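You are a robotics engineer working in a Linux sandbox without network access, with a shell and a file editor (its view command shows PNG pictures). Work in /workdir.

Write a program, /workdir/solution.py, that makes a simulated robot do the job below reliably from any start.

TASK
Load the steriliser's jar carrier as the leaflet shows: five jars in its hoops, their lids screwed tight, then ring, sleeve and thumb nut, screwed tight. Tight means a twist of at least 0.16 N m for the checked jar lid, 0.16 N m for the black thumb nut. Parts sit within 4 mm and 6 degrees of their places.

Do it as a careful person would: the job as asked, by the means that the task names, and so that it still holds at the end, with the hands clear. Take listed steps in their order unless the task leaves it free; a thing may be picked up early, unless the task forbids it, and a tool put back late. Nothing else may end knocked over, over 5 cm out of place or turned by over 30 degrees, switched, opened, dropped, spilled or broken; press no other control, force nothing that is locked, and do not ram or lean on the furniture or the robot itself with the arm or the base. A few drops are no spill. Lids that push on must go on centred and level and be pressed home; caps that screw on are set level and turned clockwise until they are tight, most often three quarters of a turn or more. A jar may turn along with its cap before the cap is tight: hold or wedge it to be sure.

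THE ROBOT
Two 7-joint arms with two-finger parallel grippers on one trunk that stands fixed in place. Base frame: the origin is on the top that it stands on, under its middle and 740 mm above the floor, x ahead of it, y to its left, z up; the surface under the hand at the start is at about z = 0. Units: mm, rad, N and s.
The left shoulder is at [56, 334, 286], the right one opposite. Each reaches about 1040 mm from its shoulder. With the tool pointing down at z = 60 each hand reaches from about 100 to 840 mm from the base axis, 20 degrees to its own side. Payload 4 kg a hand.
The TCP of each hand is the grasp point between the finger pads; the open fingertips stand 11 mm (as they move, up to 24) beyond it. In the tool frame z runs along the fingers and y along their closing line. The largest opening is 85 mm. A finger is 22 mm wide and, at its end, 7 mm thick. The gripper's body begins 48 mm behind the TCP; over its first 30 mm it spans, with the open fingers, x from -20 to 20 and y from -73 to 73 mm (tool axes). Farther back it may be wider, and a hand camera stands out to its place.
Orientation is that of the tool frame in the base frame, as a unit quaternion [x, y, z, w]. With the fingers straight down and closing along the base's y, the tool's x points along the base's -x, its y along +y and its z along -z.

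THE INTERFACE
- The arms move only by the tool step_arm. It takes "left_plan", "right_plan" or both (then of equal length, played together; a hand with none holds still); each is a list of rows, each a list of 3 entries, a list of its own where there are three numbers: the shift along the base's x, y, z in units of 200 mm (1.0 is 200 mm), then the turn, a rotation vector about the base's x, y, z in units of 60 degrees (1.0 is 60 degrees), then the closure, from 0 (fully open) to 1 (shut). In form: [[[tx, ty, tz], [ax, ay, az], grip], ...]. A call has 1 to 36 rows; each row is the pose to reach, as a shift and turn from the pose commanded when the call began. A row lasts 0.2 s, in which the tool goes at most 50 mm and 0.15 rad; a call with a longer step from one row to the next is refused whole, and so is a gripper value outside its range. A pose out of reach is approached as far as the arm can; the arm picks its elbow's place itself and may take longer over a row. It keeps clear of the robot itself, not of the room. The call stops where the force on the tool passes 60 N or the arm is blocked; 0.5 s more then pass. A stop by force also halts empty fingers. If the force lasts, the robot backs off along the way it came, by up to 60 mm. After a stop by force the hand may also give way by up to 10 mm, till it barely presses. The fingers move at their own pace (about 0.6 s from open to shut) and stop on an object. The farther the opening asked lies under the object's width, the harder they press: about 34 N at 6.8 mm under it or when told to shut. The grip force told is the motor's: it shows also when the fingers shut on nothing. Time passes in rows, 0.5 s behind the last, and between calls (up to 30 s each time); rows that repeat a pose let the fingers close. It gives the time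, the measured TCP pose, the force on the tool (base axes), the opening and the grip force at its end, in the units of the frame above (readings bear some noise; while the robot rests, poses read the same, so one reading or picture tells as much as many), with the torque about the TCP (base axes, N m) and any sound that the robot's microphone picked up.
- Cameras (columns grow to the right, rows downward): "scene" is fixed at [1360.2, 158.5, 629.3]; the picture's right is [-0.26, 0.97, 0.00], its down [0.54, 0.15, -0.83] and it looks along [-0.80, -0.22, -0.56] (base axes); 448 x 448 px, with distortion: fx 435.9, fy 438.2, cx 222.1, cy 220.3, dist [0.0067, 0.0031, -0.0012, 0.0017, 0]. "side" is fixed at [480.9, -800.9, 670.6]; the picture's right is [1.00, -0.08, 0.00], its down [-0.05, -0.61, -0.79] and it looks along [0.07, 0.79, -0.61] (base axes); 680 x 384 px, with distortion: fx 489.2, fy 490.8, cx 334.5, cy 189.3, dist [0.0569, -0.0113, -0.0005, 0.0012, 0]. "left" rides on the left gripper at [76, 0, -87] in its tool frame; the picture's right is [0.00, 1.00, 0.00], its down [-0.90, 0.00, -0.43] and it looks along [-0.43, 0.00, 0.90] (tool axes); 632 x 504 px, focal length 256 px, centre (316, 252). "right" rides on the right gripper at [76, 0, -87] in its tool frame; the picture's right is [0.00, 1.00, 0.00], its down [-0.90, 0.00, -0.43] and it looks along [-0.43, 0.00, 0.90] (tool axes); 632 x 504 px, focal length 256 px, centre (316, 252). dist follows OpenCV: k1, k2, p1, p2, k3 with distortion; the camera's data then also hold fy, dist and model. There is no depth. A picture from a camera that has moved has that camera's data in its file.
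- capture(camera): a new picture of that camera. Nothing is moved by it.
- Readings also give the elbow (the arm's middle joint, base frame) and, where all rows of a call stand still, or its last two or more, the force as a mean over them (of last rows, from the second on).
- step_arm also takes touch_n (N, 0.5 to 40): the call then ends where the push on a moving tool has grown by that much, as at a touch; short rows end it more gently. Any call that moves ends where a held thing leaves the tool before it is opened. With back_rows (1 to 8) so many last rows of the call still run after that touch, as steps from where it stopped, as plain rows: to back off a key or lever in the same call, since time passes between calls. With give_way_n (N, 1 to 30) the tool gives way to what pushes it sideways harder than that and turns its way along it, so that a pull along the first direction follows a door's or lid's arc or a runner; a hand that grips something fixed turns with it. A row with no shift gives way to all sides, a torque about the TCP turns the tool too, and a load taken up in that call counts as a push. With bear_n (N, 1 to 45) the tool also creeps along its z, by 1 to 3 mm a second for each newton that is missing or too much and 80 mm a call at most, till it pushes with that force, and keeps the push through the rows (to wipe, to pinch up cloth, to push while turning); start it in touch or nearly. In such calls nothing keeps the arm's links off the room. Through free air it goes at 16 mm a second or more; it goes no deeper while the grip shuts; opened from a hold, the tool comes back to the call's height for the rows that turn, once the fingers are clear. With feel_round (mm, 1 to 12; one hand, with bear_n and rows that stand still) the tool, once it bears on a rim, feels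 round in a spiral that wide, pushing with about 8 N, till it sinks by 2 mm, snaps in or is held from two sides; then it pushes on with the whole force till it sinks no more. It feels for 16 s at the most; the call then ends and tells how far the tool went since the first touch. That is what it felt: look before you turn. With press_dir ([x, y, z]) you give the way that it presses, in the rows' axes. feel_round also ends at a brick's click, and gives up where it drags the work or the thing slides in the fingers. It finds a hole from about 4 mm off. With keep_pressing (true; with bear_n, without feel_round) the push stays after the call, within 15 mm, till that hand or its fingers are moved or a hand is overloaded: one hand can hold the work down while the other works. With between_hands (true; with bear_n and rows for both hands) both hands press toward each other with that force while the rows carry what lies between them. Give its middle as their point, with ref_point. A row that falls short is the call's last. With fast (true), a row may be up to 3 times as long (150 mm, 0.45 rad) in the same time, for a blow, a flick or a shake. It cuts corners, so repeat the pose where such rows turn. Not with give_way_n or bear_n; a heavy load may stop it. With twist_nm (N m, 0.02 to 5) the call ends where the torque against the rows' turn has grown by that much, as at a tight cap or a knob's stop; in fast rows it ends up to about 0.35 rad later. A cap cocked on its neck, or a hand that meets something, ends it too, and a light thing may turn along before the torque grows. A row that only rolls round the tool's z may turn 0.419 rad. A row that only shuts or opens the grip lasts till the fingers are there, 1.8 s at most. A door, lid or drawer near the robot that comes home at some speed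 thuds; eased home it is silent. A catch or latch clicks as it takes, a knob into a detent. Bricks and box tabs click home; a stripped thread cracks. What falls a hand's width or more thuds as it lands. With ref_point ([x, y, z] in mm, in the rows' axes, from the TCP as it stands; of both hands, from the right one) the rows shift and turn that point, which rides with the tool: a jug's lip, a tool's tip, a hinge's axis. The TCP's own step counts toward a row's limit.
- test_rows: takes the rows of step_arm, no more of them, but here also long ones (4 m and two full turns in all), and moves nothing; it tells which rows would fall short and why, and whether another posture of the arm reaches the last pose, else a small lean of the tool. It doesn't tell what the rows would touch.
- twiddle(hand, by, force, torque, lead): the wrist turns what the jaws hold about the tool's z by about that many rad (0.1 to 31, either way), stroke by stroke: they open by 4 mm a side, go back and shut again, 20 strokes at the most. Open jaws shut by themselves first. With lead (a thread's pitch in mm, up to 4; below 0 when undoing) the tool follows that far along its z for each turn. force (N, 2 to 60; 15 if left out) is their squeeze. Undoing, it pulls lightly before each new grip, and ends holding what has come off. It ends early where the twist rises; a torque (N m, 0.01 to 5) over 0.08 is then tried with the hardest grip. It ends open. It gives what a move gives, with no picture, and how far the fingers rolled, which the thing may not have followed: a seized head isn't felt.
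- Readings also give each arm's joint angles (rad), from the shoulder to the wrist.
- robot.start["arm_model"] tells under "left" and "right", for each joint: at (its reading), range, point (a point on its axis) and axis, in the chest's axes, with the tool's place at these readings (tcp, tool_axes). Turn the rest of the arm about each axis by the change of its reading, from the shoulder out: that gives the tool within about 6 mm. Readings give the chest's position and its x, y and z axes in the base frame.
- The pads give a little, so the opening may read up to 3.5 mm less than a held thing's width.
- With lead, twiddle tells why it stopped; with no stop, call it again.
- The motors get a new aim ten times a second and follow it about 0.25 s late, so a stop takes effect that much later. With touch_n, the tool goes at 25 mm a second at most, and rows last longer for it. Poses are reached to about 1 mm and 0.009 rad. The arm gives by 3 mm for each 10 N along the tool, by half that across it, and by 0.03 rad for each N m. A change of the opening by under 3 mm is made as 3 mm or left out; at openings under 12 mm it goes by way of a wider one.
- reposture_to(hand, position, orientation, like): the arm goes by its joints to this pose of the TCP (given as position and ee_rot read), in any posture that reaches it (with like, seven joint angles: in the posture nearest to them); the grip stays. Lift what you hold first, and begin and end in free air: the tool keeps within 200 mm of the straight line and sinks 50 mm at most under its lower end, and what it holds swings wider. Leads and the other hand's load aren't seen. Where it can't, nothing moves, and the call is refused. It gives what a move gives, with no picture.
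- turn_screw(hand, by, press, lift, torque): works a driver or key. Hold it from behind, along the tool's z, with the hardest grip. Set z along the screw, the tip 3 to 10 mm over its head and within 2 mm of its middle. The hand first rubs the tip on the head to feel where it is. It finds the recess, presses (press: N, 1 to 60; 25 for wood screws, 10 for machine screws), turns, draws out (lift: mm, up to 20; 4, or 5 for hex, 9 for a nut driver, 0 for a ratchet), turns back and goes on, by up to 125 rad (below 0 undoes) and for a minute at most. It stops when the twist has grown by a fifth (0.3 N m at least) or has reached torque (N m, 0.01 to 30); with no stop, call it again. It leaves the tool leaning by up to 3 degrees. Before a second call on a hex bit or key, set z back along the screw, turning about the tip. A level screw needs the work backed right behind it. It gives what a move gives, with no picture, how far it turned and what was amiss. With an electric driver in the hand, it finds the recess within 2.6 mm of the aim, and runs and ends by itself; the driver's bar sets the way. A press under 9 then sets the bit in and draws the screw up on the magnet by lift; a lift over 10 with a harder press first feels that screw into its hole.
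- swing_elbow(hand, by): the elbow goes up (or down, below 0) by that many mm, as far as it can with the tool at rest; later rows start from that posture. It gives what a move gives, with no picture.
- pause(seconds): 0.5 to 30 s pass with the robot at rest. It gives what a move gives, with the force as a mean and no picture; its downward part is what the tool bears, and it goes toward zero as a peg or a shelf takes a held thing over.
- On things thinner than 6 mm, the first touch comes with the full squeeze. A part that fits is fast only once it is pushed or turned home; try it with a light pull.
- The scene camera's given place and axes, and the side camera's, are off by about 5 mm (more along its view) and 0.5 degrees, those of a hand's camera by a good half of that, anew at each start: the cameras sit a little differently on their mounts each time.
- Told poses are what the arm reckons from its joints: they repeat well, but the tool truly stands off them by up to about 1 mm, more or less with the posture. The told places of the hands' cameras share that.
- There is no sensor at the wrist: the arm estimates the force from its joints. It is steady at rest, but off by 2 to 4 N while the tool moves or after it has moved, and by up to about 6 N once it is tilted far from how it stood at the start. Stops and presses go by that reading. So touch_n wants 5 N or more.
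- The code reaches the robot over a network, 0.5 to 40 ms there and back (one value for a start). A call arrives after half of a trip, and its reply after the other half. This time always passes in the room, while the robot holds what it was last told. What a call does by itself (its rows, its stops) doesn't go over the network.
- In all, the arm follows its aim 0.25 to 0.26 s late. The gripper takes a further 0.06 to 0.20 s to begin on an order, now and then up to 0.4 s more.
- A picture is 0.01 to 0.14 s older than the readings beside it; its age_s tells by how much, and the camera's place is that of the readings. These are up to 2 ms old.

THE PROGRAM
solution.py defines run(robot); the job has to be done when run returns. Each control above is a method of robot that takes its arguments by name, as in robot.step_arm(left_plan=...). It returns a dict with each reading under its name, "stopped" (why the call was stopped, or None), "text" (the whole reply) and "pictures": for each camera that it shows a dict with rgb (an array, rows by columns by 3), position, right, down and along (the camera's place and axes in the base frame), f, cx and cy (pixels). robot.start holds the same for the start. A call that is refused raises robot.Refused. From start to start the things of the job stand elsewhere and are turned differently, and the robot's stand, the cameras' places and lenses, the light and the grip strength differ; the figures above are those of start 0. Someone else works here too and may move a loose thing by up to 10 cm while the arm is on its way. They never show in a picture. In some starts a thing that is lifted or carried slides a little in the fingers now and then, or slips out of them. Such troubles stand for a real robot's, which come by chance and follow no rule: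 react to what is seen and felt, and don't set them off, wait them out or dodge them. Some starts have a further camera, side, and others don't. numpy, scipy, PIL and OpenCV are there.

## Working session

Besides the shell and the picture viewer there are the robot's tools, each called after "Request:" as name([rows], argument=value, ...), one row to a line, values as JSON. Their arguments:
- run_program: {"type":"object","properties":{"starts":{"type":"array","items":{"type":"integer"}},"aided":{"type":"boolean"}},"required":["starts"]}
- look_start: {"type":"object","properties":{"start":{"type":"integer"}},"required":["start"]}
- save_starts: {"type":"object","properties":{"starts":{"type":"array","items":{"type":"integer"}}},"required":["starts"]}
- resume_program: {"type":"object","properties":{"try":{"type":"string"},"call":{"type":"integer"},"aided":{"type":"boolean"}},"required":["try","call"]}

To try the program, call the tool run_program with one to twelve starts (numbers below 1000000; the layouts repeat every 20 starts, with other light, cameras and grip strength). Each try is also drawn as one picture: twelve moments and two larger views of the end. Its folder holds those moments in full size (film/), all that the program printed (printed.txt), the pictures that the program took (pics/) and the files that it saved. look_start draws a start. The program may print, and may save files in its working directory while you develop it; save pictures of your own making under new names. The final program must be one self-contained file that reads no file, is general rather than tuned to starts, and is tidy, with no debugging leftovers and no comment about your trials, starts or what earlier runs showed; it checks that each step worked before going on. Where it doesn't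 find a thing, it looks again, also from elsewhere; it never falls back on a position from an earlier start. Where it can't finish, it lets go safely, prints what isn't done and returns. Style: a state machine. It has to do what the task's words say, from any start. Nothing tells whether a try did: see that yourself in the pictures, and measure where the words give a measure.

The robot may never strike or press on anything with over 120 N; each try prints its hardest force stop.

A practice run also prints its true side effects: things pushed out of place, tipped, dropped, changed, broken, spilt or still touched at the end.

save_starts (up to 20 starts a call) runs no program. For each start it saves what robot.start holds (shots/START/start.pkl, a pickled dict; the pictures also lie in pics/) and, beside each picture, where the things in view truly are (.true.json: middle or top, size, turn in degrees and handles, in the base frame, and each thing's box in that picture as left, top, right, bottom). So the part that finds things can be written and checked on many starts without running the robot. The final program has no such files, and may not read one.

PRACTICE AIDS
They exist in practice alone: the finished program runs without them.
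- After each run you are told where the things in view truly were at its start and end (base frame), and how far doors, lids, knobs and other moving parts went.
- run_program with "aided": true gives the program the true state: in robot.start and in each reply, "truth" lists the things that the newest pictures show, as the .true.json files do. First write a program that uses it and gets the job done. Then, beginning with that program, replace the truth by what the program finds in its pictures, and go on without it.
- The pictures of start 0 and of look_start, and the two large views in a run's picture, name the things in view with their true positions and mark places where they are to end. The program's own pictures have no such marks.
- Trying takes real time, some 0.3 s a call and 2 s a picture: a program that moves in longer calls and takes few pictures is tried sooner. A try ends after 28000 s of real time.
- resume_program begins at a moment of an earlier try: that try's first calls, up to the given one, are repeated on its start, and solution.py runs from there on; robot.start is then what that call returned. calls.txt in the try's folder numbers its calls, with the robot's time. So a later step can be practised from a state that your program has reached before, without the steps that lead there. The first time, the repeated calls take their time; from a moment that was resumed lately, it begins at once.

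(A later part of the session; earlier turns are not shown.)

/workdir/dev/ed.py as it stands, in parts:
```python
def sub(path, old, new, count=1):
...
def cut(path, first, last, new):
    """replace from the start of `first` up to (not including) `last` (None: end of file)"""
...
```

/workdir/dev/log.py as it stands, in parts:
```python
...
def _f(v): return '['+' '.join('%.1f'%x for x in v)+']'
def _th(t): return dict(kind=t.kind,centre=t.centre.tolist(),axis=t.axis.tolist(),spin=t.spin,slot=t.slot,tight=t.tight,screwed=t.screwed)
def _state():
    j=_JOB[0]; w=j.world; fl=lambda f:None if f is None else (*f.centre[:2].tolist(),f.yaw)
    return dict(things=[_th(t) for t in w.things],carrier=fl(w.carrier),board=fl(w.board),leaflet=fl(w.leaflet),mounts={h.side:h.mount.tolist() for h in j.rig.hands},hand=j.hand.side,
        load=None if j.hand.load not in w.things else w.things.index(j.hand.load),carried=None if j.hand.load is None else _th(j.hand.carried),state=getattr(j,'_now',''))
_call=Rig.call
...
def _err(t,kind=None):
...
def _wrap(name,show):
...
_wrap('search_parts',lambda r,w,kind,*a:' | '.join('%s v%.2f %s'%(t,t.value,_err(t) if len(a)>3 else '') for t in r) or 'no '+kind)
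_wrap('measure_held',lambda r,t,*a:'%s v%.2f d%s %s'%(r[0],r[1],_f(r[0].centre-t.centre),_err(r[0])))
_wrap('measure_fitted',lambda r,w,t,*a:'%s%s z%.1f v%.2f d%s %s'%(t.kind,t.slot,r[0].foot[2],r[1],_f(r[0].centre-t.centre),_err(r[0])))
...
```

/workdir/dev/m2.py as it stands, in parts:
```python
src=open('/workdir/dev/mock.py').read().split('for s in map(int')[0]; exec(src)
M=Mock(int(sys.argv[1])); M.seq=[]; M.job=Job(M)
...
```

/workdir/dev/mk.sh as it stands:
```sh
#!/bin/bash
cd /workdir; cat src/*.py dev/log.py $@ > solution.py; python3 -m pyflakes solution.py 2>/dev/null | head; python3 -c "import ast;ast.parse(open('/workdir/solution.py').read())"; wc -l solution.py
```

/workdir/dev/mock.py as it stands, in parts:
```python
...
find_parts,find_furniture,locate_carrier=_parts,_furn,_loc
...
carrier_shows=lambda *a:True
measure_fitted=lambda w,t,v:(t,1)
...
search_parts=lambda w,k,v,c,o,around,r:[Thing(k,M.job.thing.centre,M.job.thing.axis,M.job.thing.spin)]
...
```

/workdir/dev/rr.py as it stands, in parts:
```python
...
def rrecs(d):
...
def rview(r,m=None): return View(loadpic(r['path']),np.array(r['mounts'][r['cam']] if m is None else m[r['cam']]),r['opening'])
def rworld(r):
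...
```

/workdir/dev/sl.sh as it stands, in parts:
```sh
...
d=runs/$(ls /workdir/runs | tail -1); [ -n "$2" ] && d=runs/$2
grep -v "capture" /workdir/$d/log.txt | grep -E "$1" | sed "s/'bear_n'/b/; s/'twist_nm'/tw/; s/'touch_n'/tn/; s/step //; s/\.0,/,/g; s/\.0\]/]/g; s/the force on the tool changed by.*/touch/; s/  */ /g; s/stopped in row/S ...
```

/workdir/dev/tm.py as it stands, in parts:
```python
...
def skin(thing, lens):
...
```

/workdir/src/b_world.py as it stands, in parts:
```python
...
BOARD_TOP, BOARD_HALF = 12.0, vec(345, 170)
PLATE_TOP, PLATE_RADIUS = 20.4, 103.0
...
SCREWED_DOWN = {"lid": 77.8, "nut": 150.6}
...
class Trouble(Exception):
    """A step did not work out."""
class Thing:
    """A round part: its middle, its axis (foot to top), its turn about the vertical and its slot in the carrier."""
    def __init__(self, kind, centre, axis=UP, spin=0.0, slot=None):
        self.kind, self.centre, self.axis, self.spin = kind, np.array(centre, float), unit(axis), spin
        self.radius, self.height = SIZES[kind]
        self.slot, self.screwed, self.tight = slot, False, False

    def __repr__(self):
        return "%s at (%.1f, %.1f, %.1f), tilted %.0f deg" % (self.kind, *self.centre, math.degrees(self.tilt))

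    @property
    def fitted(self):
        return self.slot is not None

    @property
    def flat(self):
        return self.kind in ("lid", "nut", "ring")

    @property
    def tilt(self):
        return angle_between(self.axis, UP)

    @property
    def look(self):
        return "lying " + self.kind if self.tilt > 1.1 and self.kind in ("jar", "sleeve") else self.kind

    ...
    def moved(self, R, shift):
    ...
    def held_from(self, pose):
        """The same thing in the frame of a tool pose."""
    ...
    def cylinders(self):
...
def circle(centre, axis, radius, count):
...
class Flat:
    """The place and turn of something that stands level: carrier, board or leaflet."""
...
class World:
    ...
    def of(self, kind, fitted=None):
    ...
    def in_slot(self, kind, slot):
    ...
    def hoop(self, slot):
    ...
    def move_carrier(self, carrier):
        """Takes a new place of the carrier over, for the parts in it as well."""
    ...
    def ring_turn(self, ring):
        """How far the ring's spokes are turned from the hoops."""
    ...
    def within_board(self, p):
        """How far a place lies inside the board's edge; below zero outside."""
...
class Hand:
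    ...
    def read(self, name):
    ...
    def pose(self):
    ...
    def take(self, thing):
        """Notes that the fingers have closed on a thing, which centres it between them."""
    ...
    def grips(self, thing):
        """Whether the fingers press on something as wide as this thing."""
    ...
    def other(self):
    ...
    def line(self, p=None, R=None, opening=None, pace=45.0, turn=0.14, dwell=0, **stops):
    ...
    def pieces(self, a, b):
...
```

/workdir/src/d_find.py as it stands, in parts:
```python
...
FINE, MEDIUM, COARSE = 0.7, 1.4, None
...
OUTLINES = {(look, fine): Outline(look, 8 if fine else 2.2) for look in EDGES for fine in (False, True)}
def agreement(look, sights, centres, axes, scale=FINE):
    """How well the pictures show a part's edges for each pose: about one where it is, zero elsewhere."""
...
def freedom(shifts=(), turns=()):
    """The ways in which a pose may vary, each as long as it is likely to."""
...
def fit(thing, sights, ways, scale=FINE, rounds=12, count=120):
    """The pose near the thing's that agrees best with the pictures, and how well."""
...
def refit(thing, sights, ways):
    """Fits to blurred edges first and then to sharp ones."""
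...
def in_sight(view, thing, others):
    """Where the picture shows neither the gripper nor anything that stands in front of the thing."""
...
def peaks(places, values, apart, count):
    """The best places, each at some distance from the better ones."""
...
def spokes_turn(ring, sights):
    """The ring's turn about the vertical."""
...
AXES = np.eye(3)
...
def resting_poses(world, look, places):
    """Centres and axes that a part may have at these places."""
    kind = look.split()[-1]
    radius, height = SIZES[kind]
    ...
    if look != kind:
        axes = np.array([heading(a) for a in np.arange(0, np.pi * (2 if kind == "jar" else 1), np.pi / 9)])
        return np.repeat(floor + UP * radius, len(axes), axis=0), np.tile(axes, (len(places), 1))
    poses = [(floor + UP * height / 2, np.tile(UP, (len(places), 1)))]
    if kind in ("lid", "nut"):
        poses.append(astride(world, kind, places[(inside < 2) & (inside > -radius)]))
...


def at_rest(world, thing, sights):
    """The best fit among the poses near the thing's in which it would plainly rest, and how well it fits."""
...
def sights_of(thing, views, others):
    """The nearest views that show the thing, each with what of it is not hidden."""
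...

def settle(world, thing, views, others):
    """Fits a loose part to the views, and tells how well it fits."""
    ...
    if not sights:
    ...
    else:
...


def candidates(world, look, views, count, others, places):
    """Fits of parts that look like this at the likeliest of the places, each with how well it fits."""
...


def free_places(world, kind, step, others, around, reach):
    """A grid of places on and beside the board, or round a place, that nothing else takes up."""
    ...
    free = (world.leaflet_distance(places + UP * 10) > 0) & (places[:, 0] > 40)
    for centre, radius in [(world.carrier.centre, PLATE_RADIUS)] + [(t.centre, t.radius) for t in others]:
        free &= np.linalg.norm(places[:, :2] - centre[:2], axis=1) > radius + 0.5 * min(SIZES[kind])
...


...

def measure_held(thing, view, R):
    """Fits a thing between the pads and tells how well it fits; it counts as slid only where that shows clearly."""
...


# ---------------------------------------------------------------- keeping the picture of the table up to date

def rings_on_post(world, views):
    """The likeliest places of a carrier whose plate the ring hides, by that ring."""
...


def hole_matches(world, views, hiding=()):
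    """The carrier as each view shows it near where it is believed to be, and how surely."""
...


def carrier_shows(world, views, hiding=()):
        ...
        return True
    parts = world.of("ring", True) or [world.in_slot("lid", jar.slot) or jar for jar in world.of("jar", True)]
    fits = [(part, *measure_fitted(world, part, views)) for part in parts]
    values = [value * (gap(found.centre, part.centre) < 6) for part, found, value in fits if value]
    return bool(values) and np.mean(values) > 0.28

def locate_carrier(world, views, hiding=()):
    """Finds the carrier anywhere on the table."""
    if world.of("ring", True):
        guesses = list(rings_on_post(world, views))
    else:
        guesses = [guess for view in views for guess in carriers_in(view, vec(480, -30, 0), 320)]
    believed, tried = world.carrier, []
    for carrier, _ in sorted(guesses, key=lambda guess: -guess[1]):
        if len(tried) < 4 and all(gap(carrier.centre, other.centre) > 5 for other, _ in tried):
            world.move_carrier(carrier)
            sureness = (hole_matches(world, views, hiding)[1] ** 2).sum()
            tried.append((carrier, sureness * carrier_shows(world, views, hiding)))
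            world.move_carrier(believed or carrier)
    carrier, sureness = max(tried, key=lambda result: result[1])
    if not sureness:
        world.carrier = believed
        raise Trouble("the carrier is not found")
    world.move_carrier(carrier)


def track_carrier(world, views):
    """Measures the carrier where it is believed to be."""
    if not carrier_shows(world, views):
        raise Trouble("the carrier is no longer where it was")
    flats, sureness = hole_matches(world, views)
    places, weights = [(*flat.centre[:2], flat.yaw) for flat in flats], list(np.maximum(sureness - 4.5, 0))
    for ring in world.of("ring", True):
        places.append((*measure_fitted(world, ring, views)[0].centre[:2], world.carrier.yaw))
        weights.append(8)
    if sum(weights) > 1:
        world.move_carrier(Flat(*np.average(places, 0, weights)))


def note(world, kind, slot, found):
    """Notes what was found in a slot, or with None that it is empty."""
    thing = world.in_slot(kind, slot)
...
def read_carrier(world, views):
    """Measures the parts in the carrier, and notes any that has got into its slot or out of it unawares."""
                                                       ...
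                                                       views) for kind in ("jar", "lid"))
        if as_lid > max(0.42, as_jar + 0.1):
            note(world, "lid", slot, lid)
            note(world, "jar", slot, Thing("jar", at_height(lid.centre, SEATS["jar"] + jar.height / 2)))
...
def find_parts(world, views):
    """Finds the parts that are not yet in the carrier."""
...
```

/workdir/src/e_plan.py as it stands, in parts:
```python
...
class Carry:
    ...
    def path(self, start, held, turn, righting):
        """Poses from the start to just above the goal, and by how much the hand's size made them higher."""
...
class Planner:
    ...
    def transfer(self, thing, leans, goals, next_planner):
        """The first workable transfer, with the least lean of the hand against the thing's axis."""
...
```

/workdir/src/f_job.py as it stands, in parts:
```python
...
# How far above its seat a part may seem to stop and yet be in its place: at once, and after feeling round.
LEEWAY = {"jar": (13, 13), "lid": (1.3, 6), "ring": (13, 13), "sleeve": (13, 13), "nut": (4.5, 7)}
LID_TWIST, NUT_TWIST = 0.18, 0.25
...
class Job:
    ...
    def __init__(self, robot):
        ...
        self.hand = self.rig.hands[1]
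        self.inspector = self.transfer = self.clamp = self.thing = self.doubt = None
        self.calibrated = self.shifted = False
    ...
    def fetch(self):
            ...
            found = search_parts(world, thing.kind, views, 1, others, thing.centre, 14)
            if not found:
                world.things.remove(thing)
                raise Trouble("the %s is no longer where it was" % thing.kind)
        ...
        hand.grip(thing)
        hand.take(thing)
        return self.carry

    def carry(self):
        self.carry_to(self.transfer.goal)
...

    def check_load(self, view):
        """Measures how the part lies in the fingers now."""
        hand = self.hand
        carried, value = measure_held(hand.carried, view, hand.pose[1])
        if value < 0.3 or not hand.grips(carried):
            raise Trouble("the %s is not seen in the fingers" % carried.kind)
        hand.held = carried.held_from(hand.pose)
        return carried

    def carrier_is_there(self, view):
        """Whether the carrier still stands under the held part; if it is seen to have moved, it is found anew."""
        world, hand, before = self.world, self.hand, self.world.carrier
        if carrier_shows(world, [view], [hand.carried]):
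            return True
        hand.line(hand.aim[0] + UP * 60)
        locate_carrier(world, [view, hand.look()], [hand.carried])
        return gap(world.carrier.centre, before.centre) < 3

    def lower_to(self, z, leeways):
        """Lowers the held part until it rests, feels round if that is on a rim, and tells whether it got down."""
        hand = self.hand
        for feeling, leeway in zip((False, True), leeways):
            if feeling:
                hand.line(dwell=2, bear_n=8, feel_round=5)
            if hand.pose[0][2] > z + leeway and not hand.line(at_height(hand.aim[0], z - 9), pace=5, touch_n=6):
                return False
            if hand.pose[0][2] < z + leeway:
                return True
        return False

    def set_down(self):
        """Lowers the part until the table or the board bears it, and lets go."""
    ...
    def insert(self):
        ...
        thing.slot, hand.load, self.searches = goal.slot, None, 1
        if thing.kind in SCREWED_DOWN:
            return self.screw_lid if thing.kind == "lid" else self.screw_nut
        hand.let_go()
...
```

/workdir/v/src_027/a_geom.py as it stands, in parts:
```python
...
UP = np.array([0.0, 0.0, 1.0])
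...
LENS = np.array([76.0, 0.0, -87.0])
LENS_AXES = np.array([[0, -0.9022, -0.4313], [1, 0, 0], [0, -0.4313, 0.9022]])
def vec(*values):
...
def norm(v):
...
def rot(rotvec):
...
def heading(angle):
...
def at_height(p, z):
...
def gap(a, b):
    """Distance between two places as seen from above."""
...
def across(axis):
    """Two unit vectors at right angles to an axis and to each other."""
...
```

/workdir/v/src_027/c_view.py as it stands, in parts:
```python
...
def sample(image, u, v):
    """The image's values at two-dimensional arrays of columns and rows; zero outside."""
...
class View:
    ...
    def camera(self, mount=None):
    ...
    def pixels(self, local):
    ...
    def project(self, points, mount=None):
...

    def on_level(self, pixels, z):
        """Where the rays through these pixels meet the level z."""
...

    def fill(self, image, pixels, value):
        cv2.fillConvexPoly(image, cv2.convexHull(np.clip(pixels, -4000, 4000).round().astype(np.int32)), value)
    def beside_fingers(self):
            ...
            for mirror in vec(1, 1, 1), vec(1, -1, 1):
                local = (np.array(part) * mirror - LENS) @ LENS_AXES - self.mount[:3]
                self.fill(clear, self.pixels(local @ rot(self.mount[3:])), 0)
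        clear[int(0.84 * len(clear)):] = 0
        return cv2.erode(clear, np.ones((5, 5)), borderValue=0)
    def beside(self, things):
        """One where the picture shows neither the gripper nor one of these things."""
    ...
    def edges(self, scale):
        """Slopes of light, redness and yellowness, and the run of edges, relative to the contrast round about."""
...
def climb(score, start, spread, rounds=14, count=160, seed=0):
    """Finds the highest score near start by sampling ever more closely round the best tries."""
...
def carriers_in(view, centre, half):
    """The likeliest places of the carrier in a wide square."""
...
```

```bash
cd /workdir; cat > /tmp/a.py <<'E'
exec(open('/workdir/dev/hd.py').read().split("if __name__=='__main__':\n    want")[0])
R=rrecs('028_start63')
ims=[]
for i in (68,69):
    v=rview(R[i]); u,w=v.project(vec(751,75,17)).astype(int); h=50 if i==68 else 70
    ims.append(cv2.resize(v.rgb[max(w-h,0):w+h,max(u-h,0):u+h].astype(np.uint8),(420,420),interpolation=cv2.INTER_CUBIC))
print([t for t in R[69]['truth'] if t['k']=='lid' and t['centre'][0]>740], rworld(R[69]).within_board(vec(751,75,0)))
R=rrecs('028_start75')
i=max(i for i,r in enumerate(R) if r['n']<122); print(i,R[i]['state'])
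for j in (i-1,i):
    v=rview(R[j]); u,w=v.project(vec(533,-80,80)).astype(int); h=70
    ims.append(cv2.resize(v.rgb[max(w-h,0):w+h,max(u-h,0):u+h].astype(np.uint8),(420,420),interpolation=cv2.INTER_CUBIC))
cv2.imwrite('/workdir/v/a.png',np.hstack(ims)[...,::-1])
E
python3 /tmp/a.py
```

```text
[{'name': 'checked jar lid', 'centre': [751.0, 75.0, 17.0], 'size': [52.0, 52.0, 10.0], 'yaw': -10.0, 'tilt': 0, 'foot_top_z': [12.0, 23.0], 'k': 'lid'}, {'name': 'checked jar lid', 'centre': [827.0, 137.0, 17.0], 'size': [52.0, 52.0, 10.0], 'yaw': 77.0, 'tilt': 0, 'foot_top_z': [12.0, 23.0], 'k': 'lid'}] 68.55593184392497
40 survey
```

View /workdir/v/a.png

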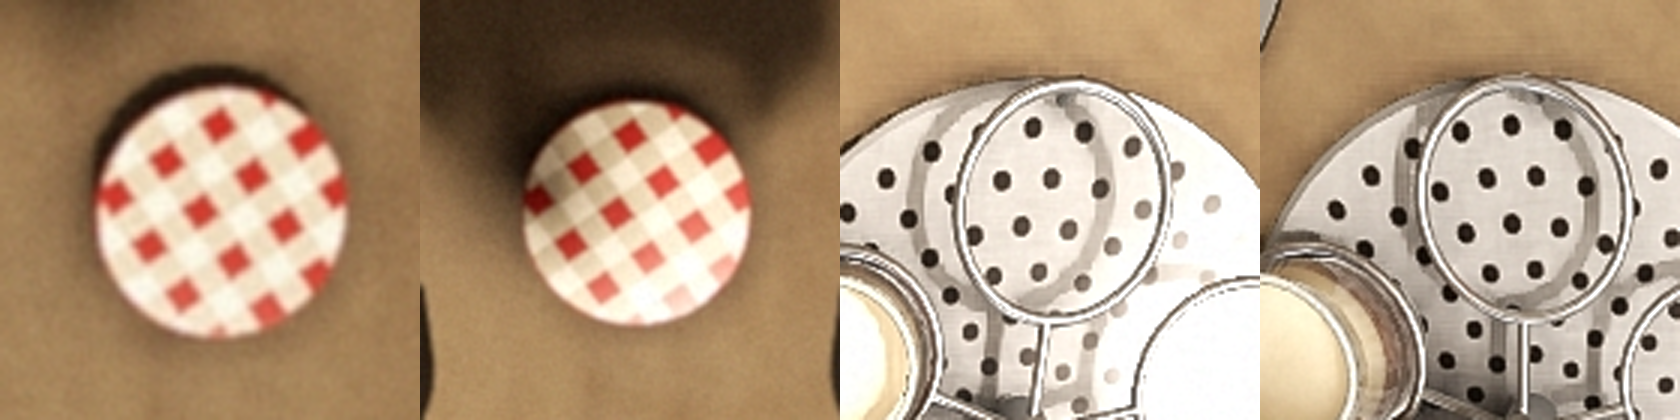

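```bash
cd /workdir; grep -h -B1 -A2 "feel_round" runs/028_*/log.txt | grep "#\|^--" | sed 's/the force on the tool changed by.*/touch/; s/  */ /g; s/yaw [-0-9]* tilt//; s/stopped in row/S/; s/bear_n=8 feel_round=5/FEEL/' | cut -d' ' -f3,7-200 | cut -c1-230 | head -50; cat dev/mock.py | head -70; cat dev/ed.py
```

```text
#188 [513.0 -40.6 107.1]  0.1 Fz 2.1 Tz 0.1 w 52.1 26.1 touch_n=6 S 5 (right hand): touch
#189 [512.3 -46.4 103.6]  1.4 Fz 8.0 Tz -0.03 w 52.1 26.6 FEEL Fxy [5.2 10.8] the right tool went since the first touch: [-0.7, -5.9, -3.1]
#190 [510.9 -43.3 101.9]  0.3 Fz 13.8 Tz -0.08 w 52.1 26.4 twist_nm=2 
--
#435 [495.8 -54.0 108.1]  0.3 Fz 1.2 Tz 0.16 w 51.3 38.0 touch_n=6 S 5 (right hand): touch
#436 [497.8 -56.7 103.1]  0.4 Fz 9.5 Tz 0.13 w 51.3 37.9 FEEL the right tool went since the first touch: [1.7, -2.4, -4.3]
#437 [497.2 -56.7 102.6]  0.4 Fz 13.5 Tz 0.11 w 51.3 38.6 twist_nm=2 
--
#198 [475.5 -74.6 107.3]  0.1 Fz -2.1 Tz 0.1 w 52.4 40.1 touch_n=6 S 5 (right hand): touch
#199 [476.6 -78.4 103.8]  0.3 Fz 2.9 Tz 0.03 w 52.4 40.3 FEEL the right tool went since the first touch: [1.3, -3.6, -3.1]
#200 [474.8 -75.7 102.1]  0.3 Fz 9.2 Tz -0.03 w 52.4 39.6 twist_nm=2 
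--
#297 [528.7 -19.6 106.2]  0.4 Fz -3.3 Tz -0.03 w 52.4 40.4 touch_n=6 S 6 (right hand): touch
#298 [526.9 -19.8 101.7]  0.5 Fz 6.2 Tz -0.04 w 52.4 40.5 FEEL the right tool went since the first touch: [-2.6, -0.8, -2.8]
#299 [527.8 -19.7 101.7]  0.6 Fz 10.5 Tz 0.01 w 52.4 39.8 twist_nm=2 
--
#145 [420.5 -128.7 104.7]  0.1 Fz 2.0 Tz 0.14 w 52.0 23.0 touch_n=6 S 6 (right hand): touch
#146 [418.9 -127.4 100.3]  0.5 Fz 7.7 Tz 0.09 w 51.6 21.1 FEEL the right tool went since the first touch: [-2.0, 0.8, -4.3]
#147 [420.3 -127.8 100.2]  0.5 Fz 9.9 Tz 0.07 w 51.6 20.5 twist_nm=2 
--
#617 [522.1 -129.2 187.6]  0.2 Fz 0.2 Tz -0.08 w 19.6 23.1 touch_n=6 S 11 (left hand): touch
#618 [520.5 -128.2 154.5]  1.3 Fz 0.3 Tz 0.06 w 19.6 22.9 FEEL the left tool went since the first touch: [-1.4, 0.7, -0.8] S 3 (left hand): it sank and bears again, or is held from two sides
#619 [520.5 -128.2 154.5]  1.3 Fz 0.4 Tz 0.07 w 30.8 0.1 twist_nm=2 
#620 [520.0 -127.2 214.2]  1.3 Fz 0.4 Tz -0.16 w 30.8 0.0 twist_nm=2 
--
#637 [522.3 -129.5 202.0]  0.3 Fz 1.6 Tz -0.08 w 30.8 20.8 touch_n=6 S 4 (left hand): touch
#638 [521.7 -128.9 190.6]  0.8 Fz 1.3 Tz -0.12 w 30.8 19.9 FEEL the left tool went since the first touch: [-0.9, 0.6, -11.1] S 3 (left hand): it sank and bears again, or is held from two sides
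#639 [521.5 -129.3 188.2]  0.9 Fz 1.3 Tz -0.08 w 47.2 0.0 by=20 lead=1.5 torque=0.25 force=15 fingers rolled: 15.184 strokes: 6
--
#607 [465.2 -11.6 197.6]  0.2 Fz 0.3 Tz 0.22 w 30.8 26.3 touch_n=6 S 5 (left hand): touch
#608 [464.4 -10.5 186.0]  0.6 Fz 0.8 Tz 0.26 w 30.8 26.1 FEEL the left tool went since the first touch: [-0.9, 0.9, -11.5] S 3 (left hand): it sank and bears again, or is held from two sides
#609 [463.5 -10.6 183.2]  0.6 Fz 2.6 Tz 0.07 w 47.1 0.1 by=20 lead=1.5 torque=0.25 force=15 fingers rolled: 16.406 strokes: 6
--
#651 [521.4 -122.7 215.0]  0.0 Fz -1.3 Tz -0.02 w 18.8 26.9 touch_n=6 S 5 (left hand): touch
#652 [520.1 -122.3 156.0]  1.1 Fz -0.1 Tz 0.01 w 18.4 27.0 FEEL the left tool went since the first touch: [-1.3, 0.8, -0.1] S 3 (left hand): it sank and bears again, or is held from two sides
#653 [520.0 -122.3 155.9]  1.1 Fz -0.7 Tz 0.03 w 29.6 0.1 twist_nm=2 
#654 [518.8 -121.6 215.2]  1.1 Fz -2.4 Tz 0.11 w 29.6 0.0 twist_nm=2 
--
#212 [474.8 -74.5 106.4]  0.2 Fz 0.3 Tz 0.14 w 52.5 42.5 touch_n=6 S 5 (right hand): touch
#213 [475.1 -77.4 102.8]  0.5 Fz 5.8 Tz 0.15 w 52.5 42.1 FEEL the right tool went since the first touch: [0.1, -3.0, -1.7]
#214 [474.3 -76.2 101.8]  0.5 Fz 11.0 Tz 0.07 w 52.5 42.0 twist_nm=2 
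--
#290 [495.1 49.4 106.1]  0.4 Fz 1.3 Tz 0.08 w 52.5 42.0 touch_n=6 S 5 (left hand): touch
#291 [493.1 47.2 101.8]  0.7 Fz 6.8 Tz 0.05 w 52.1 42.0 FEEL the left tool went since the first touch: [-2.0, -1.9, -0.9]
#292 [493.5 47.7 101.4]  0.6 Fz 11.1 Tz 0.0 w 52.1 41.4 twist_nm=2 
--
#673 [464.6 -10.0 214.0]  0.2 Fz 0.8 Tz -0.03 w 19.6 42.9 touch_n=6 S 5 (left hand): touch
#674 [463.3 -9.3 155.9]  1.0 Fz 1.1 Tz -0.04 w 18.5 42.9 FEEL the left tool went since the first touch: [-1.2, 0.7, 0.0] S 3 (left hand): it sank and bears again, or is held from two sides
#675 [463.3 -9.4 155.8]  1.0 Fz 0.7 Tz -0.05 w 29.7 0.1 twist_nm=2 
#676 [462.3 -9.1 215.4]  1.1 Fz 0.5 Tz -0.22 w 29.7 0.1 twist_nm=2 
exec(open('/workdir/dev/q1.py').read().replace("__name__=='__main__'","False"))
class Mock:
    class Refused(Exception): pass
    def __init__(s,n):
        s.start=pickle.load(open('/workdir/shots/%d/start.pkl'%n,'rb')); s.w,_=make(n); s.t=0; s.n=0; s.warn=[]
    def rep(s,H,q,w=None,f=None,stopped=None,**k):
        p,R,_,_=H.chain.forward(q); d=H.side+'_'; s.n+=1
        r={d+'position':p[0],d+'ee_rot':Rotation.from_matrix(R[0]).as_quat(),d+'joint angles':np.array(q),'stopped':stopped}
        if w is not None: r[d+'gripper_width']=w; r[d+'gripper_force']=f
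        r.update({d+a:b for a,b in k.items()}); return r
    def reposture_to(s,hand,position,orientation,like):
        H=s.job.rig.hands[hand=='right']; s.t+=1+3*np.abs(H.joints-like).max(); return s.rep(H,np.array(like))
    def pause(s,seconds): return {'stopped':None}
    def twiddle(s,hand,**k): H=s.job.rig.hands[hand=='right']; return s.rep(H,H.joints,47,0,'rose to the torque asked for')
    def step_arm(s,left_plan=None,right_plan=None,**k):
        H=s.job.rig.hands[left_plan is None]; rows=left_plan or right_plan; p0,R0=H.aim; q=H.joints; last=(p0,R0); st=None
        for sh,tu,g in rows:
            pose=(p0+200*np.array(sh),rot(np.array(tu)*np.pi/3)@R0); d=rotvec(pose[1]@last[1].T)
            assert norm(pose[0]-last[0])<=50 and (norm(d)<=0.15 or norm(d)<=.419 and norm(np.cross(d,R0[:,2]))<0.005),(pose,last); last=pose
            q1,ok=H.chain.refine(q,*pose,15)
            if ok[0] and H.chain.slack(q1)[0]>0: q=q1[0]
            else: s.warn.append('REACH %s'%s.now); break
        s.t+=0.5+0.2*len(rows); w=85*(1-g); f=0
        if k.get('touch_n')==6: q=H.chain.refine(q,last[0]+UP*{'insert':9,'set_down':12}.get(s.now,6),last[1])[0][0]; st='force changed'
        for t in s.job.world.things:
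            tip=last[0]+last[1][:,2]*16
            if w<t.grip_width and norm(np.cross(tip-t.centre,t.axis))<15 and abs((tip-t.centre)@t.axis)<t.height/2+3 and abs(w+8-t.grip_width)<3.5: w=t.grip_width; f=34
        if H.load is not None and w<H.load.grip_width: w=H.load.grip_width; f=34
        return s.rep(H,q,w,f,st,wrist_force=[0,0,0],torque=[0,0,0.5*(f>0 and H is s.job.hand)])
def _parts(world,views):
    if not world.things: world.things=M.w.things
def _furn(world,views): world.board,world.leaflet,world.pegs=M.w.board,M.w.leaflet,M.w.pegs
def _loc(world,views): world.carrier=M.w.carrier
find_parts,find_furniture,locate_carrier=_parts,_furn,_loc
track_carrier=read_carrier=lambda *a:None
carrier_shows=lambda *a:True
measure_fitted=lambda w,t,v:(t,1)
calibrate=lambda v,c:c
search_parts=lambda w,k,v,c,o,around,r:[Thing(k,M.job.thing.centre,M.job.thing.axis,M.job.thing.spin)]
measure_held=lambda t,v,R:(t,1)
Hand.look=lambda self:types.SimpleNamespace(mount=self.mount)
for _n in 'survey inspect choose fetch carry set_down insert screw_lid back_off hold_jar shift_carrier tighten_lid turn_ring screw_nut recover leave'.split():
    def _w(name,f):
        def g(self): M.now=name; M.seq.append(name[:2]+self.hand.side[0].upper()); return f(self)
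        g.__name__=name; setattr(Job,name,g)
    _w(_n,getattr(Job,_n))
import collections,io,contextlib
if __name__=='__main__':
  for s in map(int,sys.argv[1:]):
    t0=time.time(); M=Mock(s%20); M.seq=[]; M.job=Job(M); out=io.StringIO()
    with contextlib.redirect_stdout(out): M.job.run()
    msgs=collections.Counter(l for l in out.getvalue().split('\n') if l and 'is loaded' not in l)
    print(s%20,'sim %.0f cpu %.0f tr %d'%(M.t,time.time()-t0,M.job.transfers),M.warn[:3] or '',dict(msgs) or '',flush=True)
def sub(path, old, new, count=1):
    s=open(path).read()
    assert s.count(old)>=1, (path, old)
    assert count!=1 or s.count(old)==1, (path, old, s.count(old))
    open(path,'w').write(s.replace(old,new))
def cut(path, first, last, new):
    """replace from the start of `first` up to (not including) `last` (None: end of file)"""
    s=open(path).read(); assert s.count(first)==1,(first,s.count(first)); i=s.index(first)
    j=len(s) if last is None else s.index(last,i+1)
    open(path,'w').write(s[:i]+new+s[j:])
A,B,C,D,E,F=('/workdir/src/%s.py'%n for n in('a_geom','b_world','c_view','d_find','e_plan','f_job'))
```

```bash
cd /workdir; cp -r src v/src_028; cat > /tmp/e.py <<'E'
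exec(open('/workdir/dev/ed.py').read())
# ---- view
cut(C,'    def on_level(self','    def fill(self','''    def on_tool(self, points):
        """The pixels of points that are given in the tool frame."""
        return self.pixels(((points - LENS) @ LENS_AXES - self.mount[:3]) @ rot(self.mount[3:]))

''')
sub(C,'''                local = (np.array(part) * mirror - LENS) @ LENS_AXES - self.mount[:3]
                self.fill(clear, self.pixels(local @ rot(self.mount[3:])), 0)
''','''                self.fill(clear, self.on_tool(part * mirror), 0)
''')
# ---- held
cut(D,'def measure_held(','# ---------------------------------------------------------------- keeping','''def skin(held):
    """Points on a held thing's top and on the side that faces the lens, from its middle, in the tool frame."""
    points = []
    for centre, axis, radius, half in held.cylinders():
        points += [circle(centre + half * axis, axis, r, int(4 * r))
                   for r in np.arange(radius + 1, max(radius - 17, 2), -1.3)]
        rim = circle(0, axis, radius, int(4 * radius))
        rim = rim[rim @ (LENS - centre) > 1.3 * radius ** 2]
        points += [centre + z * axis + rim for z in np.arange(-half - 1, half, 1.6)]
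    return np.vstack(points) - held.centre


def measure_held(held, before, now):
    """A thing between the pads, by a picture from when it was gripped and a new one, and how alike it is in them.

    It counts as slid only where that shows clearly.
    """
    points, pivot = skin(held), vec(0, 0.02, 0)

    def looks(view, tries, scale):
        places = held.centre + tries[:, None, :3] + points + tries[:, None, 3:] * np.cross(pivot, points)
        u, v = np.moveaxis(view.on_tool(places), -1, 0)
        return np.dstack([sample(maps, u, v) for maps in view.edges(scale)]) * sample(view.clear, u, v)[..., None]

    def likeness(tries, scale=FINE):
        a, b = looks(before, np.zeros((1, 4)), scale), looks(now, tries, scale)
        return (a * b).sum((1, 2)) / np.sqrt((a * a).sum() * (b * b).sum((1, 2)) + 1e-6) - 0.002 * tries[:, 3] ** 2

    tries = np.array([(x, 0, z, 0) for x in np.arange(-13.5, 14, 1.5) for z in np.arange(-12, 15, 1.5)])
    best, value = max((climb(likeness, start, (1, 0.4, 1, 1), 8, 48)
                       for start in peaks(tries, likeness(tries, MEDIUM), 4, 2)), key=lambda result: result[1])
    unmoved = float(likeness(np.zeros((1, 4)))[0])
    if value < unmoved + 0.08:
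        return held, unmoved
    turn = rot(best[3] * pivot)
    return held.moved(turn, held.centre - turn @ held.centre + best[:3]), value


''')
cut(F,'    def check_load(self','    def lower_to(','''    def check_load(self, view):
        """Measures how the part lies in the fingers now."""
        hand = self.hand
        hand.held, value = measure_held(*self.gripped, view)
        carried = hand.carried
        if value < 0.15 or not hand.grips(carried):
            raise Trouble("the %s is not seen in the fingers" % carried.kind)
        if carried.kind == "ring":
            carried.spin = spokes_turn(carried, [(view, view.clear)])
            hand.held = carried.held_from(hand.pose)
        return carried

    def carrier_is_there(self, view):
        """Whether the carrier still stands under the held part; if it is seen to have moved, it is found anew."""
        world, hand, before = self.world, self.hand, self.world.carrier
        if carrier_shows(world, [view], [hand.carried]):
            return True
        hand.line(hand.aim[0] + UP * 60)
        views = [hand.look()]
        locate_carrier(world, views, [hand.carried])
        track_carrier(world, views, [hand.carried])
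        if gap(world.carrier.centre, before.centre) > 3 or abs(world.carrier.yaw - before.yaw) > 0.04:
            return False
        world.move_carrier(before)
        return True

''')
cut(F,'    def lower_to(','    def set_down(','''    def lower_to(self, z, leeways):
        """Lowers the held part until it rests, feels round if that is on a rim, and tells whether it got down."""
        hand = self.hand
        for feeling, leeway in zip((False, True), leeways):
            if feeling:
                hand.line(dwell=2, bear_n=8, feel_round=4)
            if not hand.line(at_height(hand.aim[0], min(z, hand.aim[0][2]) - 9), pace=5, touch_n=6):
                return False
            if hand.pose[0][2] < z + leeway:
                return hand.pose[0][2] > z - 7
        return False

''')
sub(F,'"lid": (1.3, 6)','"lid": (1.3, 3.5)')
sub(F,'''        hand.take(thing)
        return self.carry
''','''        hand.take(thing)
        self.gripped = hand.held, hand.look() if transfer.goal.fitted else None
        return self.carry
''')
sub(F,'self.inspector = self.transfer = self.clamp','self.inspector = self.transfer = self.gripped = self.clamp')
sub(F,'''        if thing.kind in SCREWED_DOWN:
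            return self.screw_lid if''','''        if thing.kind in SCREWED_DOWN and norm(hand.held.centre - self.gripped[0].centre) < 2:
            return self.screw_lid if''')
sub(F,'''            if not found:
                world.things.remove(thing)''','''            if not found or not plain_in(views[-1], found[0], others):
                world.things.remove(thing)''')
# ---- finding
sub(B,'self.tilt > 1.1 and','self.tilt > 0.7 and')
sub(D,'''        axes = np.array([heading(a) for a in np.arange(0, np.pi * (2 if kind == "jar" else 1), np.pi / 9)])
        return np.repeat(floor + UP * radius, len(axes), axis=0), np.tile(axes, (len(places), 1))
    poses = [(floor + UP * height / 2, np.tile(UP, (len(places), 1)))]
''','''        edge, slope = places[(inside < 2) & (inside > -height / 2)], math.asin(BOARD_TOP / (0.7 * height))
        poses = []
        for feet, pitch in (floor, 0), (edge, slope), (edge, -slope):
            axes = np.array([math.cos(pitch) * heading(a) + math.sin(pitch) * UP
                             for a in np.arange(0, np.pi * (2 if kind == "jar" else 1), np.pi / 9)])
            centres = feet + UP * (radius * math.cos(pitch) + height / 2 * math.sin(abs(pitch)))
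            poses.append((np.repeat(centres, len(axes), axis=0), np.tile(axes, (len(feet), 1))))
    else:
        poses = [(floor + UP * height / 2, np.tile(UP, (len(places), 1)))]
''')
cut(D,'def settle(','def candidates(','''def plain_in(view, thing, others):
    """Whether one picture by itself shows the thing."""
    return fit(thing, [(view, in_sight(view, thing, others))], freedom(AXES * 0.5), FINE, 4, 40)[1] > 0.4


def settle(world, thing, views, others):
    """Fits a loose part to the views, and tells how well it fits; it leans only where that shows clearly."""
    sights = sights_of(thing, views, others)
    if not sights:
        return thing, 0.0
    give = 0.07 if thing.kind in ("lid", "nut") or thing.leaning else 0.02
    if thing.look != thing.kind:
        ways = freedom(AXES * vec(3, 3, 1), [UP * 0.12, across(thing.axis)[0] * give])
    else:
        ways = freedom(AXES * vec(2.5, 2.5, 1.5), AXES[:2] * give)
    thing, _ = fit(thing, sights, ways, COARSE, 7, 80)
    thing, value = refit(thing, sights, freedom(AXES * 1.3, np.array(across(thing.axis)) * 1.3 * give))
    resting, resting_value = at_rest(world, thing, sights)
    size = max(thing.radius, thing.height / 2)
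    on_edge = -size - 3 < world.within_board(thing.centre) < 5
    propped = any(gap(thing.centre, centre) < size + radius + 2 for centre, radius in footprints(world, others))
    share = 0.96 if on_edge and thing.leaning and thing.kind != "lid" else 0.76 if on_edge or propped else 0.6
    if resting_value > share * value:
        thing, value = resting, resting_value
    if thing.kind == "ring":
        thing.spin = spokes_turn(thing, sights)
    return thing, value


def footprints(world, things):
    """Middle and radius of the carrier and of these things."""
    return [(world.carrier.centre, PLATE_RADIUS)] + [(thing.centre, thing.radius) for thing in things]


''')
sub(D,'for centre, radius in [(world.carrier.centre, PLATE_RADIUS)] + [(t.centre, t.radius) for t in others]:','for centre, radius in footprints(world, others):')
sub(B,'''    @property
    def look(self):''','''    @property
    def leaning(self):
        return abs(math.sin(2 * self.tilt)) > 0.38

    @property
    def look(self):''')
cut(D,'def rings_on_post(','def hole_matches(','''def uppermost(world):
    return world.of("ring", True) or [world.in_slot("lid", jar.slot) or jar for jar in world.of("jar", True)]


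def carriers_under_parts(world, views, hiding):
    """The likeliest places of a carrier whose plate is mostly hidden, by the uppermost parts in it."""
    parts, old, sights = uppermost(world), world.carrier, [(view, view.beside(hiding)) for view in views]
    offsets, maps = np.arange(-208, 209, 4.0), {}
    places = old.centre + np.stack(np.meshgrid(offsets, offsets, [0.0]), -1).reshape(-1, 3)
    for kind, z in {part.kind: part.centre[2] for part in parts}.items():
        values = agreement(kind, sights, places + UP * z, np.tile(UP, (len(places), 1)), COARSE)
        maps[kind] = values.reshape(len(offsets), -1).astype(np.float32)
    tries = np.stack(np.meshgrid(*[np.arange(-140, 141, 2.0)] * 2, np.arange(-0.6, 0.61, 0.05)), -1).reshape(-1, 3)
    values = -0.05 * np.abs(tries[:, 2])
    for part in parts:
        at = tries[:, :1] + 1j * tries[:, 1:2] + np.exp(1j * tries[:, 2:]) * complex(*(part.centre - old.centre)[:2])
        values += sample(maps[part.kind], (at.real - offsets[0]) / 4, (at.imag - offsets[0]) / 4)[:, 0]
    for x, y, turn in peaks(tries, values, 20, 2):
        if parts[0].kind == "ring":
            found = measure_fitted(world, Thing("ring", parts[0].centre + (x, y, 0)), views)[0]
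            yield Flat(*found.centre[:2], found.spin - world.ring_turn(parts[0]))
        else:
            yield Flat(old.centre[0] + x, old.centre[1] + y, old.yaw + turn)


''')
sub(D,'''    parts = world.of("ring", True) or [world.in_slot("lid", jar.slot) or jar for jar in world.of("jar", True)]
    fits = [(part, *measure_fitted(world, part, views)) for part in parts]
''','''    fits = [(part, *measure_fitted(world, part, views)) for part in uppermost(world)]
''')
cut(D,'def locate_carrier(','def note(','''def locate_carrier(world, views, hiding=()):
    """Finds the carrier anywhere on the table."""
    believed, guesses, tried = world.carrier, [], []
    if not world.of("ring", True):
        for carrier, _ in sorted((guess for view in views for guess in carriers_in(view, vec(480, -30, 0), 320)),
                                 key=lambda guess: -guess[1]):
            if len(guesses) < 4 and all(gap(carrier.centre, other.centre) > 5 for other in guesses):
                guesses.append(carrier)
    if uppermost(world):
        guesses += [believed, *carriers_under_parts(world, views, hiding)]
    for carrier in guesses:
        world.move_carrier(carrier)
        tried.append((carrier, (hole_matches(world, views, hiding)[1] ** 2).sum() * carrier_shows(world, views, hiding)))
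        world.move_carrier(believed or carrier)
    carrier, sureness = max(tried, key=lambda result: result[1])
    if not sureness:
        world.carrier = believed
        raise Trouble("the carrier is not found")
    world.move_carrier(carrier)


def track_carrier(world, views, hiding=()):
    """Measures the carrier where it is believed to be."""
    if not carrier_shows(world, views, hiding):
        raise Trouble("the carrier is no longer where it was")
    flats, sureness = hole_matches(world, views, hiding)
    places, weights = [(*flat.centre[:2], flat.yaw) for flat in flats], list(np.maximum(sureness - 4.5, 0))
    for ring in world.of("ring", True):
        places.append((*measure_fitted(world, ring, views)[0].centre[:2], world.carrier.yaw))
        weights.append(8)
    if sum(weights) > 1:
        world.move_carrier(Flat(*np.average(places, 0, weights)))


''')
sub(D,'''        if as_lid > max(0.42, as_jar + 0.1):
''','''        as_lid *= gap(lid.centre, world.hoop(slot)) < 7
        if as_lid > max(0.42 if world.in_slot("lid", slot) else 0.55, as_jar + 0.1):
''')
sub('/workdir/dev/log.py',"""_wrap('measure_held',lambda r,t,*a:'%s v%.2f d%s %s'%(r[0],r[1],_f(r[0].centre-t.centre),_err(r[0])))""",
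"""def _mh(r,t,*a):
    p,R=_JOB[0].hand.pose; c=r[0].moved(R,p); return '%s v%.2f d%s %s'%(c,r[1],_f(r[0].centre-t.centre),_err(c))
_wrap('measure_held',_mh)""")
sub('/workdir/dev/log.py',"carried=None if j.hand.load is None else _th(j.hand.carried),","carried=None if j.hand.load is None else _th(j.hand.carried),held=None if j.hand.load is None else _th(j.hand.held),pose=j.hand.pose[0].tolist(),")
sub('/workdir/dev/mock.py',"measure_held=lambda t,v,R:(t,1)","measure_held=lambda t,v,R:(t,1)\nplain_in=lambda *a:True\nspokes_turn=lambda r,s:r.spin")
sub('/workdir/dev/mock.py',"SimpleNamespace(mount=self.mount)","SimpleNamespace(mount=self.mount,clear=None)")
E
python3 /tmp/e.py && dev/mk.sh; cat dev/lib.py | head -20
cat > dev/reg.py <<'E'
# regression of the finder on recorded runs: close looks (fetch) and surveys
exec(open('/workdir/dev/rr.py').read())
import collections,time
np.set_printoptions(precision=1,suppress=True,linewidth=200)
RUNS=sorted(os.path.basename(d) for d in glob.glob('/workdir/v/data/0*') if sys.argv[2] in d)
def near(T,th):
    c=[t for t in T if t['k']==th.kind]
    if not c: return None,None
    t=min(c,key=lambda t:gap(t['centre'],th.centre)); return t,th.centre-vec(*t['centre'][:2],np.mean(t['foot_top_z']))
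pl=[];n=0
for d in RUNS[int(sys.argv[1])::2]:
    R=rrecs(d)
    for i,r in enumerate(R[:-1]):
        if r['state']=='fetch' and R[i+1]['state']=='fetch' and R[i+1]['n']==r['n']+2:
            w=rworld(r); vs=[rview(r),rview(R[i+1])]; tip=vs[1].camera()[0]+np.array(R[i+1]['R'])@(vec(0,0,75)-LENS)
            th=min((t for t in w.things if not t.fitted),key=lambda t:norm(t.centre-tip)); oth=[t for t in w.things if t is not th]
            f=search_parts(w,th.kind,vs,1,oth,th.centre,14); n+=1
            if not f: print(d,i,'not found',th); continue
            f=f[0]; t,e=near(R[i+1]['truth'],f); p=fit(f,[(vs[1],in_sight(vs[1],f,oth))],freedom(AXES*0.5),FINE,4,40)[1]; pl.append(p)
            if t and (norm(e)>2.5 or abs(min(np.degrees(f.tilt),180-np.degrees(f.tilt))-min(t['tilt'],180-t['tilt']))>5 or p<0.5): print(d,i,f,'err',e,t['tilt'],'v%.2f plain %.2f'%(f.value,p))
print(n,np.sort(pl)[:8]*100)
E
(python3 dev/reg.py 0 028 & python3 dev/reg.py 1 028; wait) 2>&1 | cut -c1-200
```

```text
2359 solution.py
import sys,glob; sys.path.insert(0,'/workdir/dev')
from data import *
cv2.setNumThreads(1)
for _f in sorted(glob.glob('/workdir/src/*.py')): exec(compile(open(_f).read(),_f,'exec'))
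028_start75 29 not found jar at (589.6, -361.2, 45.0), tilted 0 deg
028_start78 29 jar at (173.9, -289.4, 27.0), tilted 90 deg err [1.9 1.6 0. ] 90 v0.69 plain 1.34
82 [88.  88.6 89.3 90.8 91.7 92.2 93.  96. ]
028_start79 29 jar at (442.4, -296.4, 45.0), tilted 0 deg err [ 48.4 -10.4   0. ] 0 v0.01 plain 0.00
028_start79 87 lid at (854.5, 89.7, 9.6), tilted 11 deg err [ 0.5  1.7 -2.4] 16 v0.42 plain 0.92
85 [ 0.1 80.4 86.7 88.5 90.6 91.7 92.2 93.2]
```

```bash
cd /workdir; cat > dev/reg2.py <<'E'
# regression of whole surveys on recorded runs
exec(open('/workdir/dev/reg.py').read().split('pl=[];n=0')[0])
for d in RUNS[int(sys.argv[1])::2]:
    R=rrecs(d); groups=[]
    for i,r in enumerate(R):
        if r['state']=='survey':
            if groups and groups[-1][-1]==i-1 and not (R[i-1]['pose'][2] if 'pose' in R[i-1] else rview(R[i-1]).told[0][2]-87)<225<rview(r).told[0][2]-87: groups[-1].append(i)
            else: groups.append([i])
    for g in groups:
        if g[-1]+1>=len(R): continue
        after=R[g[-1]+1]; first=g[0]==0; w=rworld(after if first else R[g[0]]); t0=time.time()
        T={}
        for i in g:
            for t in R[i]['truth']: T[t['k'],tuple(np.round(vec(*t['centre'][:2])/6))]=t
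        T=list(T.values()); vs=[rview(R[i],after['mounts']) for i in g]
        try:
            if not first:
                locate_carrier(w,vs[:-2]); track_carrier(w,vs[-2:]); read_carrier(w,vs[-2:])
            find_parts(w,vs[:6] if first else vs)
        except Trouble as e: print(d,g[0],'TROUBLE',e); continue
        c=[t for t in T if t['k']=='carrier'][-1]; bad=[]
        for th in w.things:
            t,e=near(T,th)
            if t is None or norm(e)>5 or abs(min(np.degrees(th.tilt),180-np.degrees(th.tilt))-min(t['tilt'],180-t['tilt']))>7: bad.append('%s err %s %s'%(th,e,t and t['tilt']))
        print(d[-2:],g[0],len(g),'carrier %.1f'%gap(c['centre'],w.carrier.centre),'things',len(w.things),'%.0fs'%(time.time()-t0),*bad,flush=True)
E
(python3 dev/reg2.py 0 028 > /tmp/r0 & python3 dev/reg2.py 1 028 > /tmp/r1; wait) 2>&1 | cut -c1-200; cat /tmp/r0 /tmp/r1 | cut -c1-200
```

```text
63 0 12 carrier 1.4 things 13 19s
63 47 10 carrier 1.4 things 13 9s
63 70 10 carrier 1.2 things 13 10s
63 95 10 carrier 1.3 things 13 20s
65 0 12 carrier 1.5 things 13 11s
65 44 10 carrier 0.2 things 12 10s
65 61 8 carrier 0.6 things 12 8s
65 76 8 carrier 0.4 things 12 9s
65 93 8 carrier 0.4 things 12 16s
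65 108 10 carrier 1.0 things 12 12s
65 120 16 carrier 0.6 things 12 17s
65 136 8 carrier 1.7 things 12 11s
72 0 12 carrier 0.6 things 13 11s
72 42 10 carrier 0.8 things 13 7s
75 0 12 carrier 1.0 things 13 11s
75 31 10 carrier 0.9 things 13 8s
75 41 10 carrier 0.9 things 13 18s
78 0 12 carrier 1.6 things 13 11s
78 55 10 carrier 0.9 things 13 7s
78 72 10 carrier 0.9 things 13 7s
64 0 12 carrier 0.1 things 13 4s
64 62 10 carrier 0.0 things 13 10s
64 104 10 carrier 0.5 things 13 9s
67 0 12 carrier 1.3 things 13 14s
67 63 10 carrier 0.9 things 13 13s
67 101 10 carrier 1.3 things 12 10s
67 111 8 carrier 1.1 things 12 9s
74 0 12 carrier 1.0 things 13 14s
76 0 12 carrier 1.3 things 13 14s
76 51 10 carrier 1.1 things 13 11s
76 66 10 carrier 1.3 things 13 11s
76 94 10 carrier 0.8 things 13 10s lid at (528.9, -18.9, 88.6), tilted 0 deg err [-1.1  1.1  5.1] 0
79 0 12 carrier 0.8 things 13 5s
79 31 10 carrier 1.8 things 13 11s
79 63 10 carrier 1.5 things 13 10s
```

```bash
cd /workdir; cat > /tmp/a.py <<'E'
exec(open('/workdir/dev/hd.py').read().split("if __name__=='__main__':\n    want")[0])
R=rrecs('028_start67'); w=rworld(R[101]); vs=[rview(r) for r in R[101:111]]; oth=[t for t in w.things if t.kind!='sleeve']
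for look in 'sleeve','lying sleeve':
  for around in None,vec(707,249,0):
    print(look,[ (t,round(v,2)) for t,v in candidates(w,look,vs,4 if around is None else 2,oth,free_places(w,'sleeve',4.2,oth,around,14))])
for a in (-133,47):
  for s in 1,-1:
    th=Thing('sleeve',(707,249,17.5),s*(np.cos(.45)*heading(np.radians(a))+np.sin(.45)*UP)); print(a,s,settle(w,th,vs,oth),agreement(th.look,[(v,v.clear) for v in vs],th.centre[None],th.axis[None],COARSE))
th=Thing('sleeve',(707,249,17.5),(np.cos(.45)*heading(np.radians(-133))+np.sin(.45)*UP)); S=sights_of(th,vs,oth); print(len(S),[agreement(l,[s],th.centre[None],th.axis[None]).round(2) for s in S for l in ('sleeve','lying sleeve')])
E
python3 /tmp/a.py
```

```text
sleeve [(sleeve at (478.3, -438.9, 20.0), tilted 0 deg, 0.31), (sleeve at (459.8, -420.8, 20.0), tilted 0 deg, 0.21), (sleeve at (482.3, -408.4, 20.0), tilted 0 deg, 0.19), (sleeve at (491.9, -340.0, 20.0), tilted 0 deg, 0.23)]
sleeve [(sleeve at (703.9, 250.8, 20.0), tilted 0 deg, 0.12), (sleeve at (701.4, 233.6, 32.0), tilted 0 deg, 0.1)]
lying sleeve [(sleeve at (144.9, -200.4, 10.0), tilted 90 deg, 0.47), (sleeve at (757.1, 213.4, 10.0), tilted 90 deg, 0.45), (sleeve at (284.5, 20.1, 10.0), tilted 90 deg, 0.43), (sleeve at (507.9, -298.9, 10.0), tilted 90 deg, 0.46)]
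lying sleeve [(sleeve at (706.1, 246.7, 10.0), tilted 90 deg, 0.4), (sleeve at (705.6, 248.0, 18.2), tilted 82 deg, 0.53)]
-133 1 (sleeve at (706.0, 246.7, 10.0), tilted 90 deg, 0.3989288126336283) [0.21]
-133 -1 (sleeve at (703.3, 243.0, 18.8), tilted 125 deg, 0.4902038659248736) [0.21]
47 1 (sleeve at (705.6, 248.0, 18.1), tilted 81 deg, 0.530422464425685) [0.38]
47 -1 (sleeve at (705.6, 248.0, 18.1), tilted 98 deg, 0.5306333421143349) [0.38]
4 [array([0.24]), array([0.19]), array([0.28]), array([0.13]), array([0.23]), array([0.22]), array([0.25]), array([0.14])]
```

```bash
cd /workdir; cat > /tmp/a.py <<'E'
exec(open('/workdir/dev/hd.py').read().split("if __name__=='__main__':\n    want")[0])
R=rrecs('028_start67'); w=rworld(R[101]); vs=[rview(r) for r in R[101:111]]; oth=[t for t in w.things if t.kind!='sleeve']
th=Thing('sleeve',(707,249,17.5),(np.cos(.45)*heading(np.radians(-133))+np.sin(.45)*UP)); S=sights_of(th,vs,oth); ims=[]
for v,_ in S:
    u,x=v.project(th.centre).astype(int); h=36; img=cv2.resize(v.rgb[x-h:x+h,u-h:u+h].astype(np.uint8),None,fx=5,fy=5,interpolation=cv2.INTER_CUBIC)
    o=OUTLINES['sleeve',True]; p,t=o.pieces(v,th.centre[None],th.axis[None]); p=p[:,0].T; ok=np.abs(t[:,0]).sum(0)>0
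    for a,b in v.pixels(p[ok]): cv2.circle(img,(int((a-u+h+.5)*5),int((b-x+h+.5)*5)),1,(0,255,0),-1)
    ims.append(img)
cv2.imwrite('/workdir/v/a.png',np.hstack(ims)[...,::-1])
for look in 'sleeve','lying sleeve':
    Thing.look=look
    print(look,refit(th,S,freedom(AXES*2,np.array(across(th.axis))*0.15)))
E
python3 /tmp/a.py
```

```text
sleeve (sleeve at (707.4, 248.2, 15.7), tilted 60 deg, 0.7514730036601727)
lying sleeve (sleeve at (704.9, 246.9, 18.1), tilted 90 deg, 0.5127030285968123)
```

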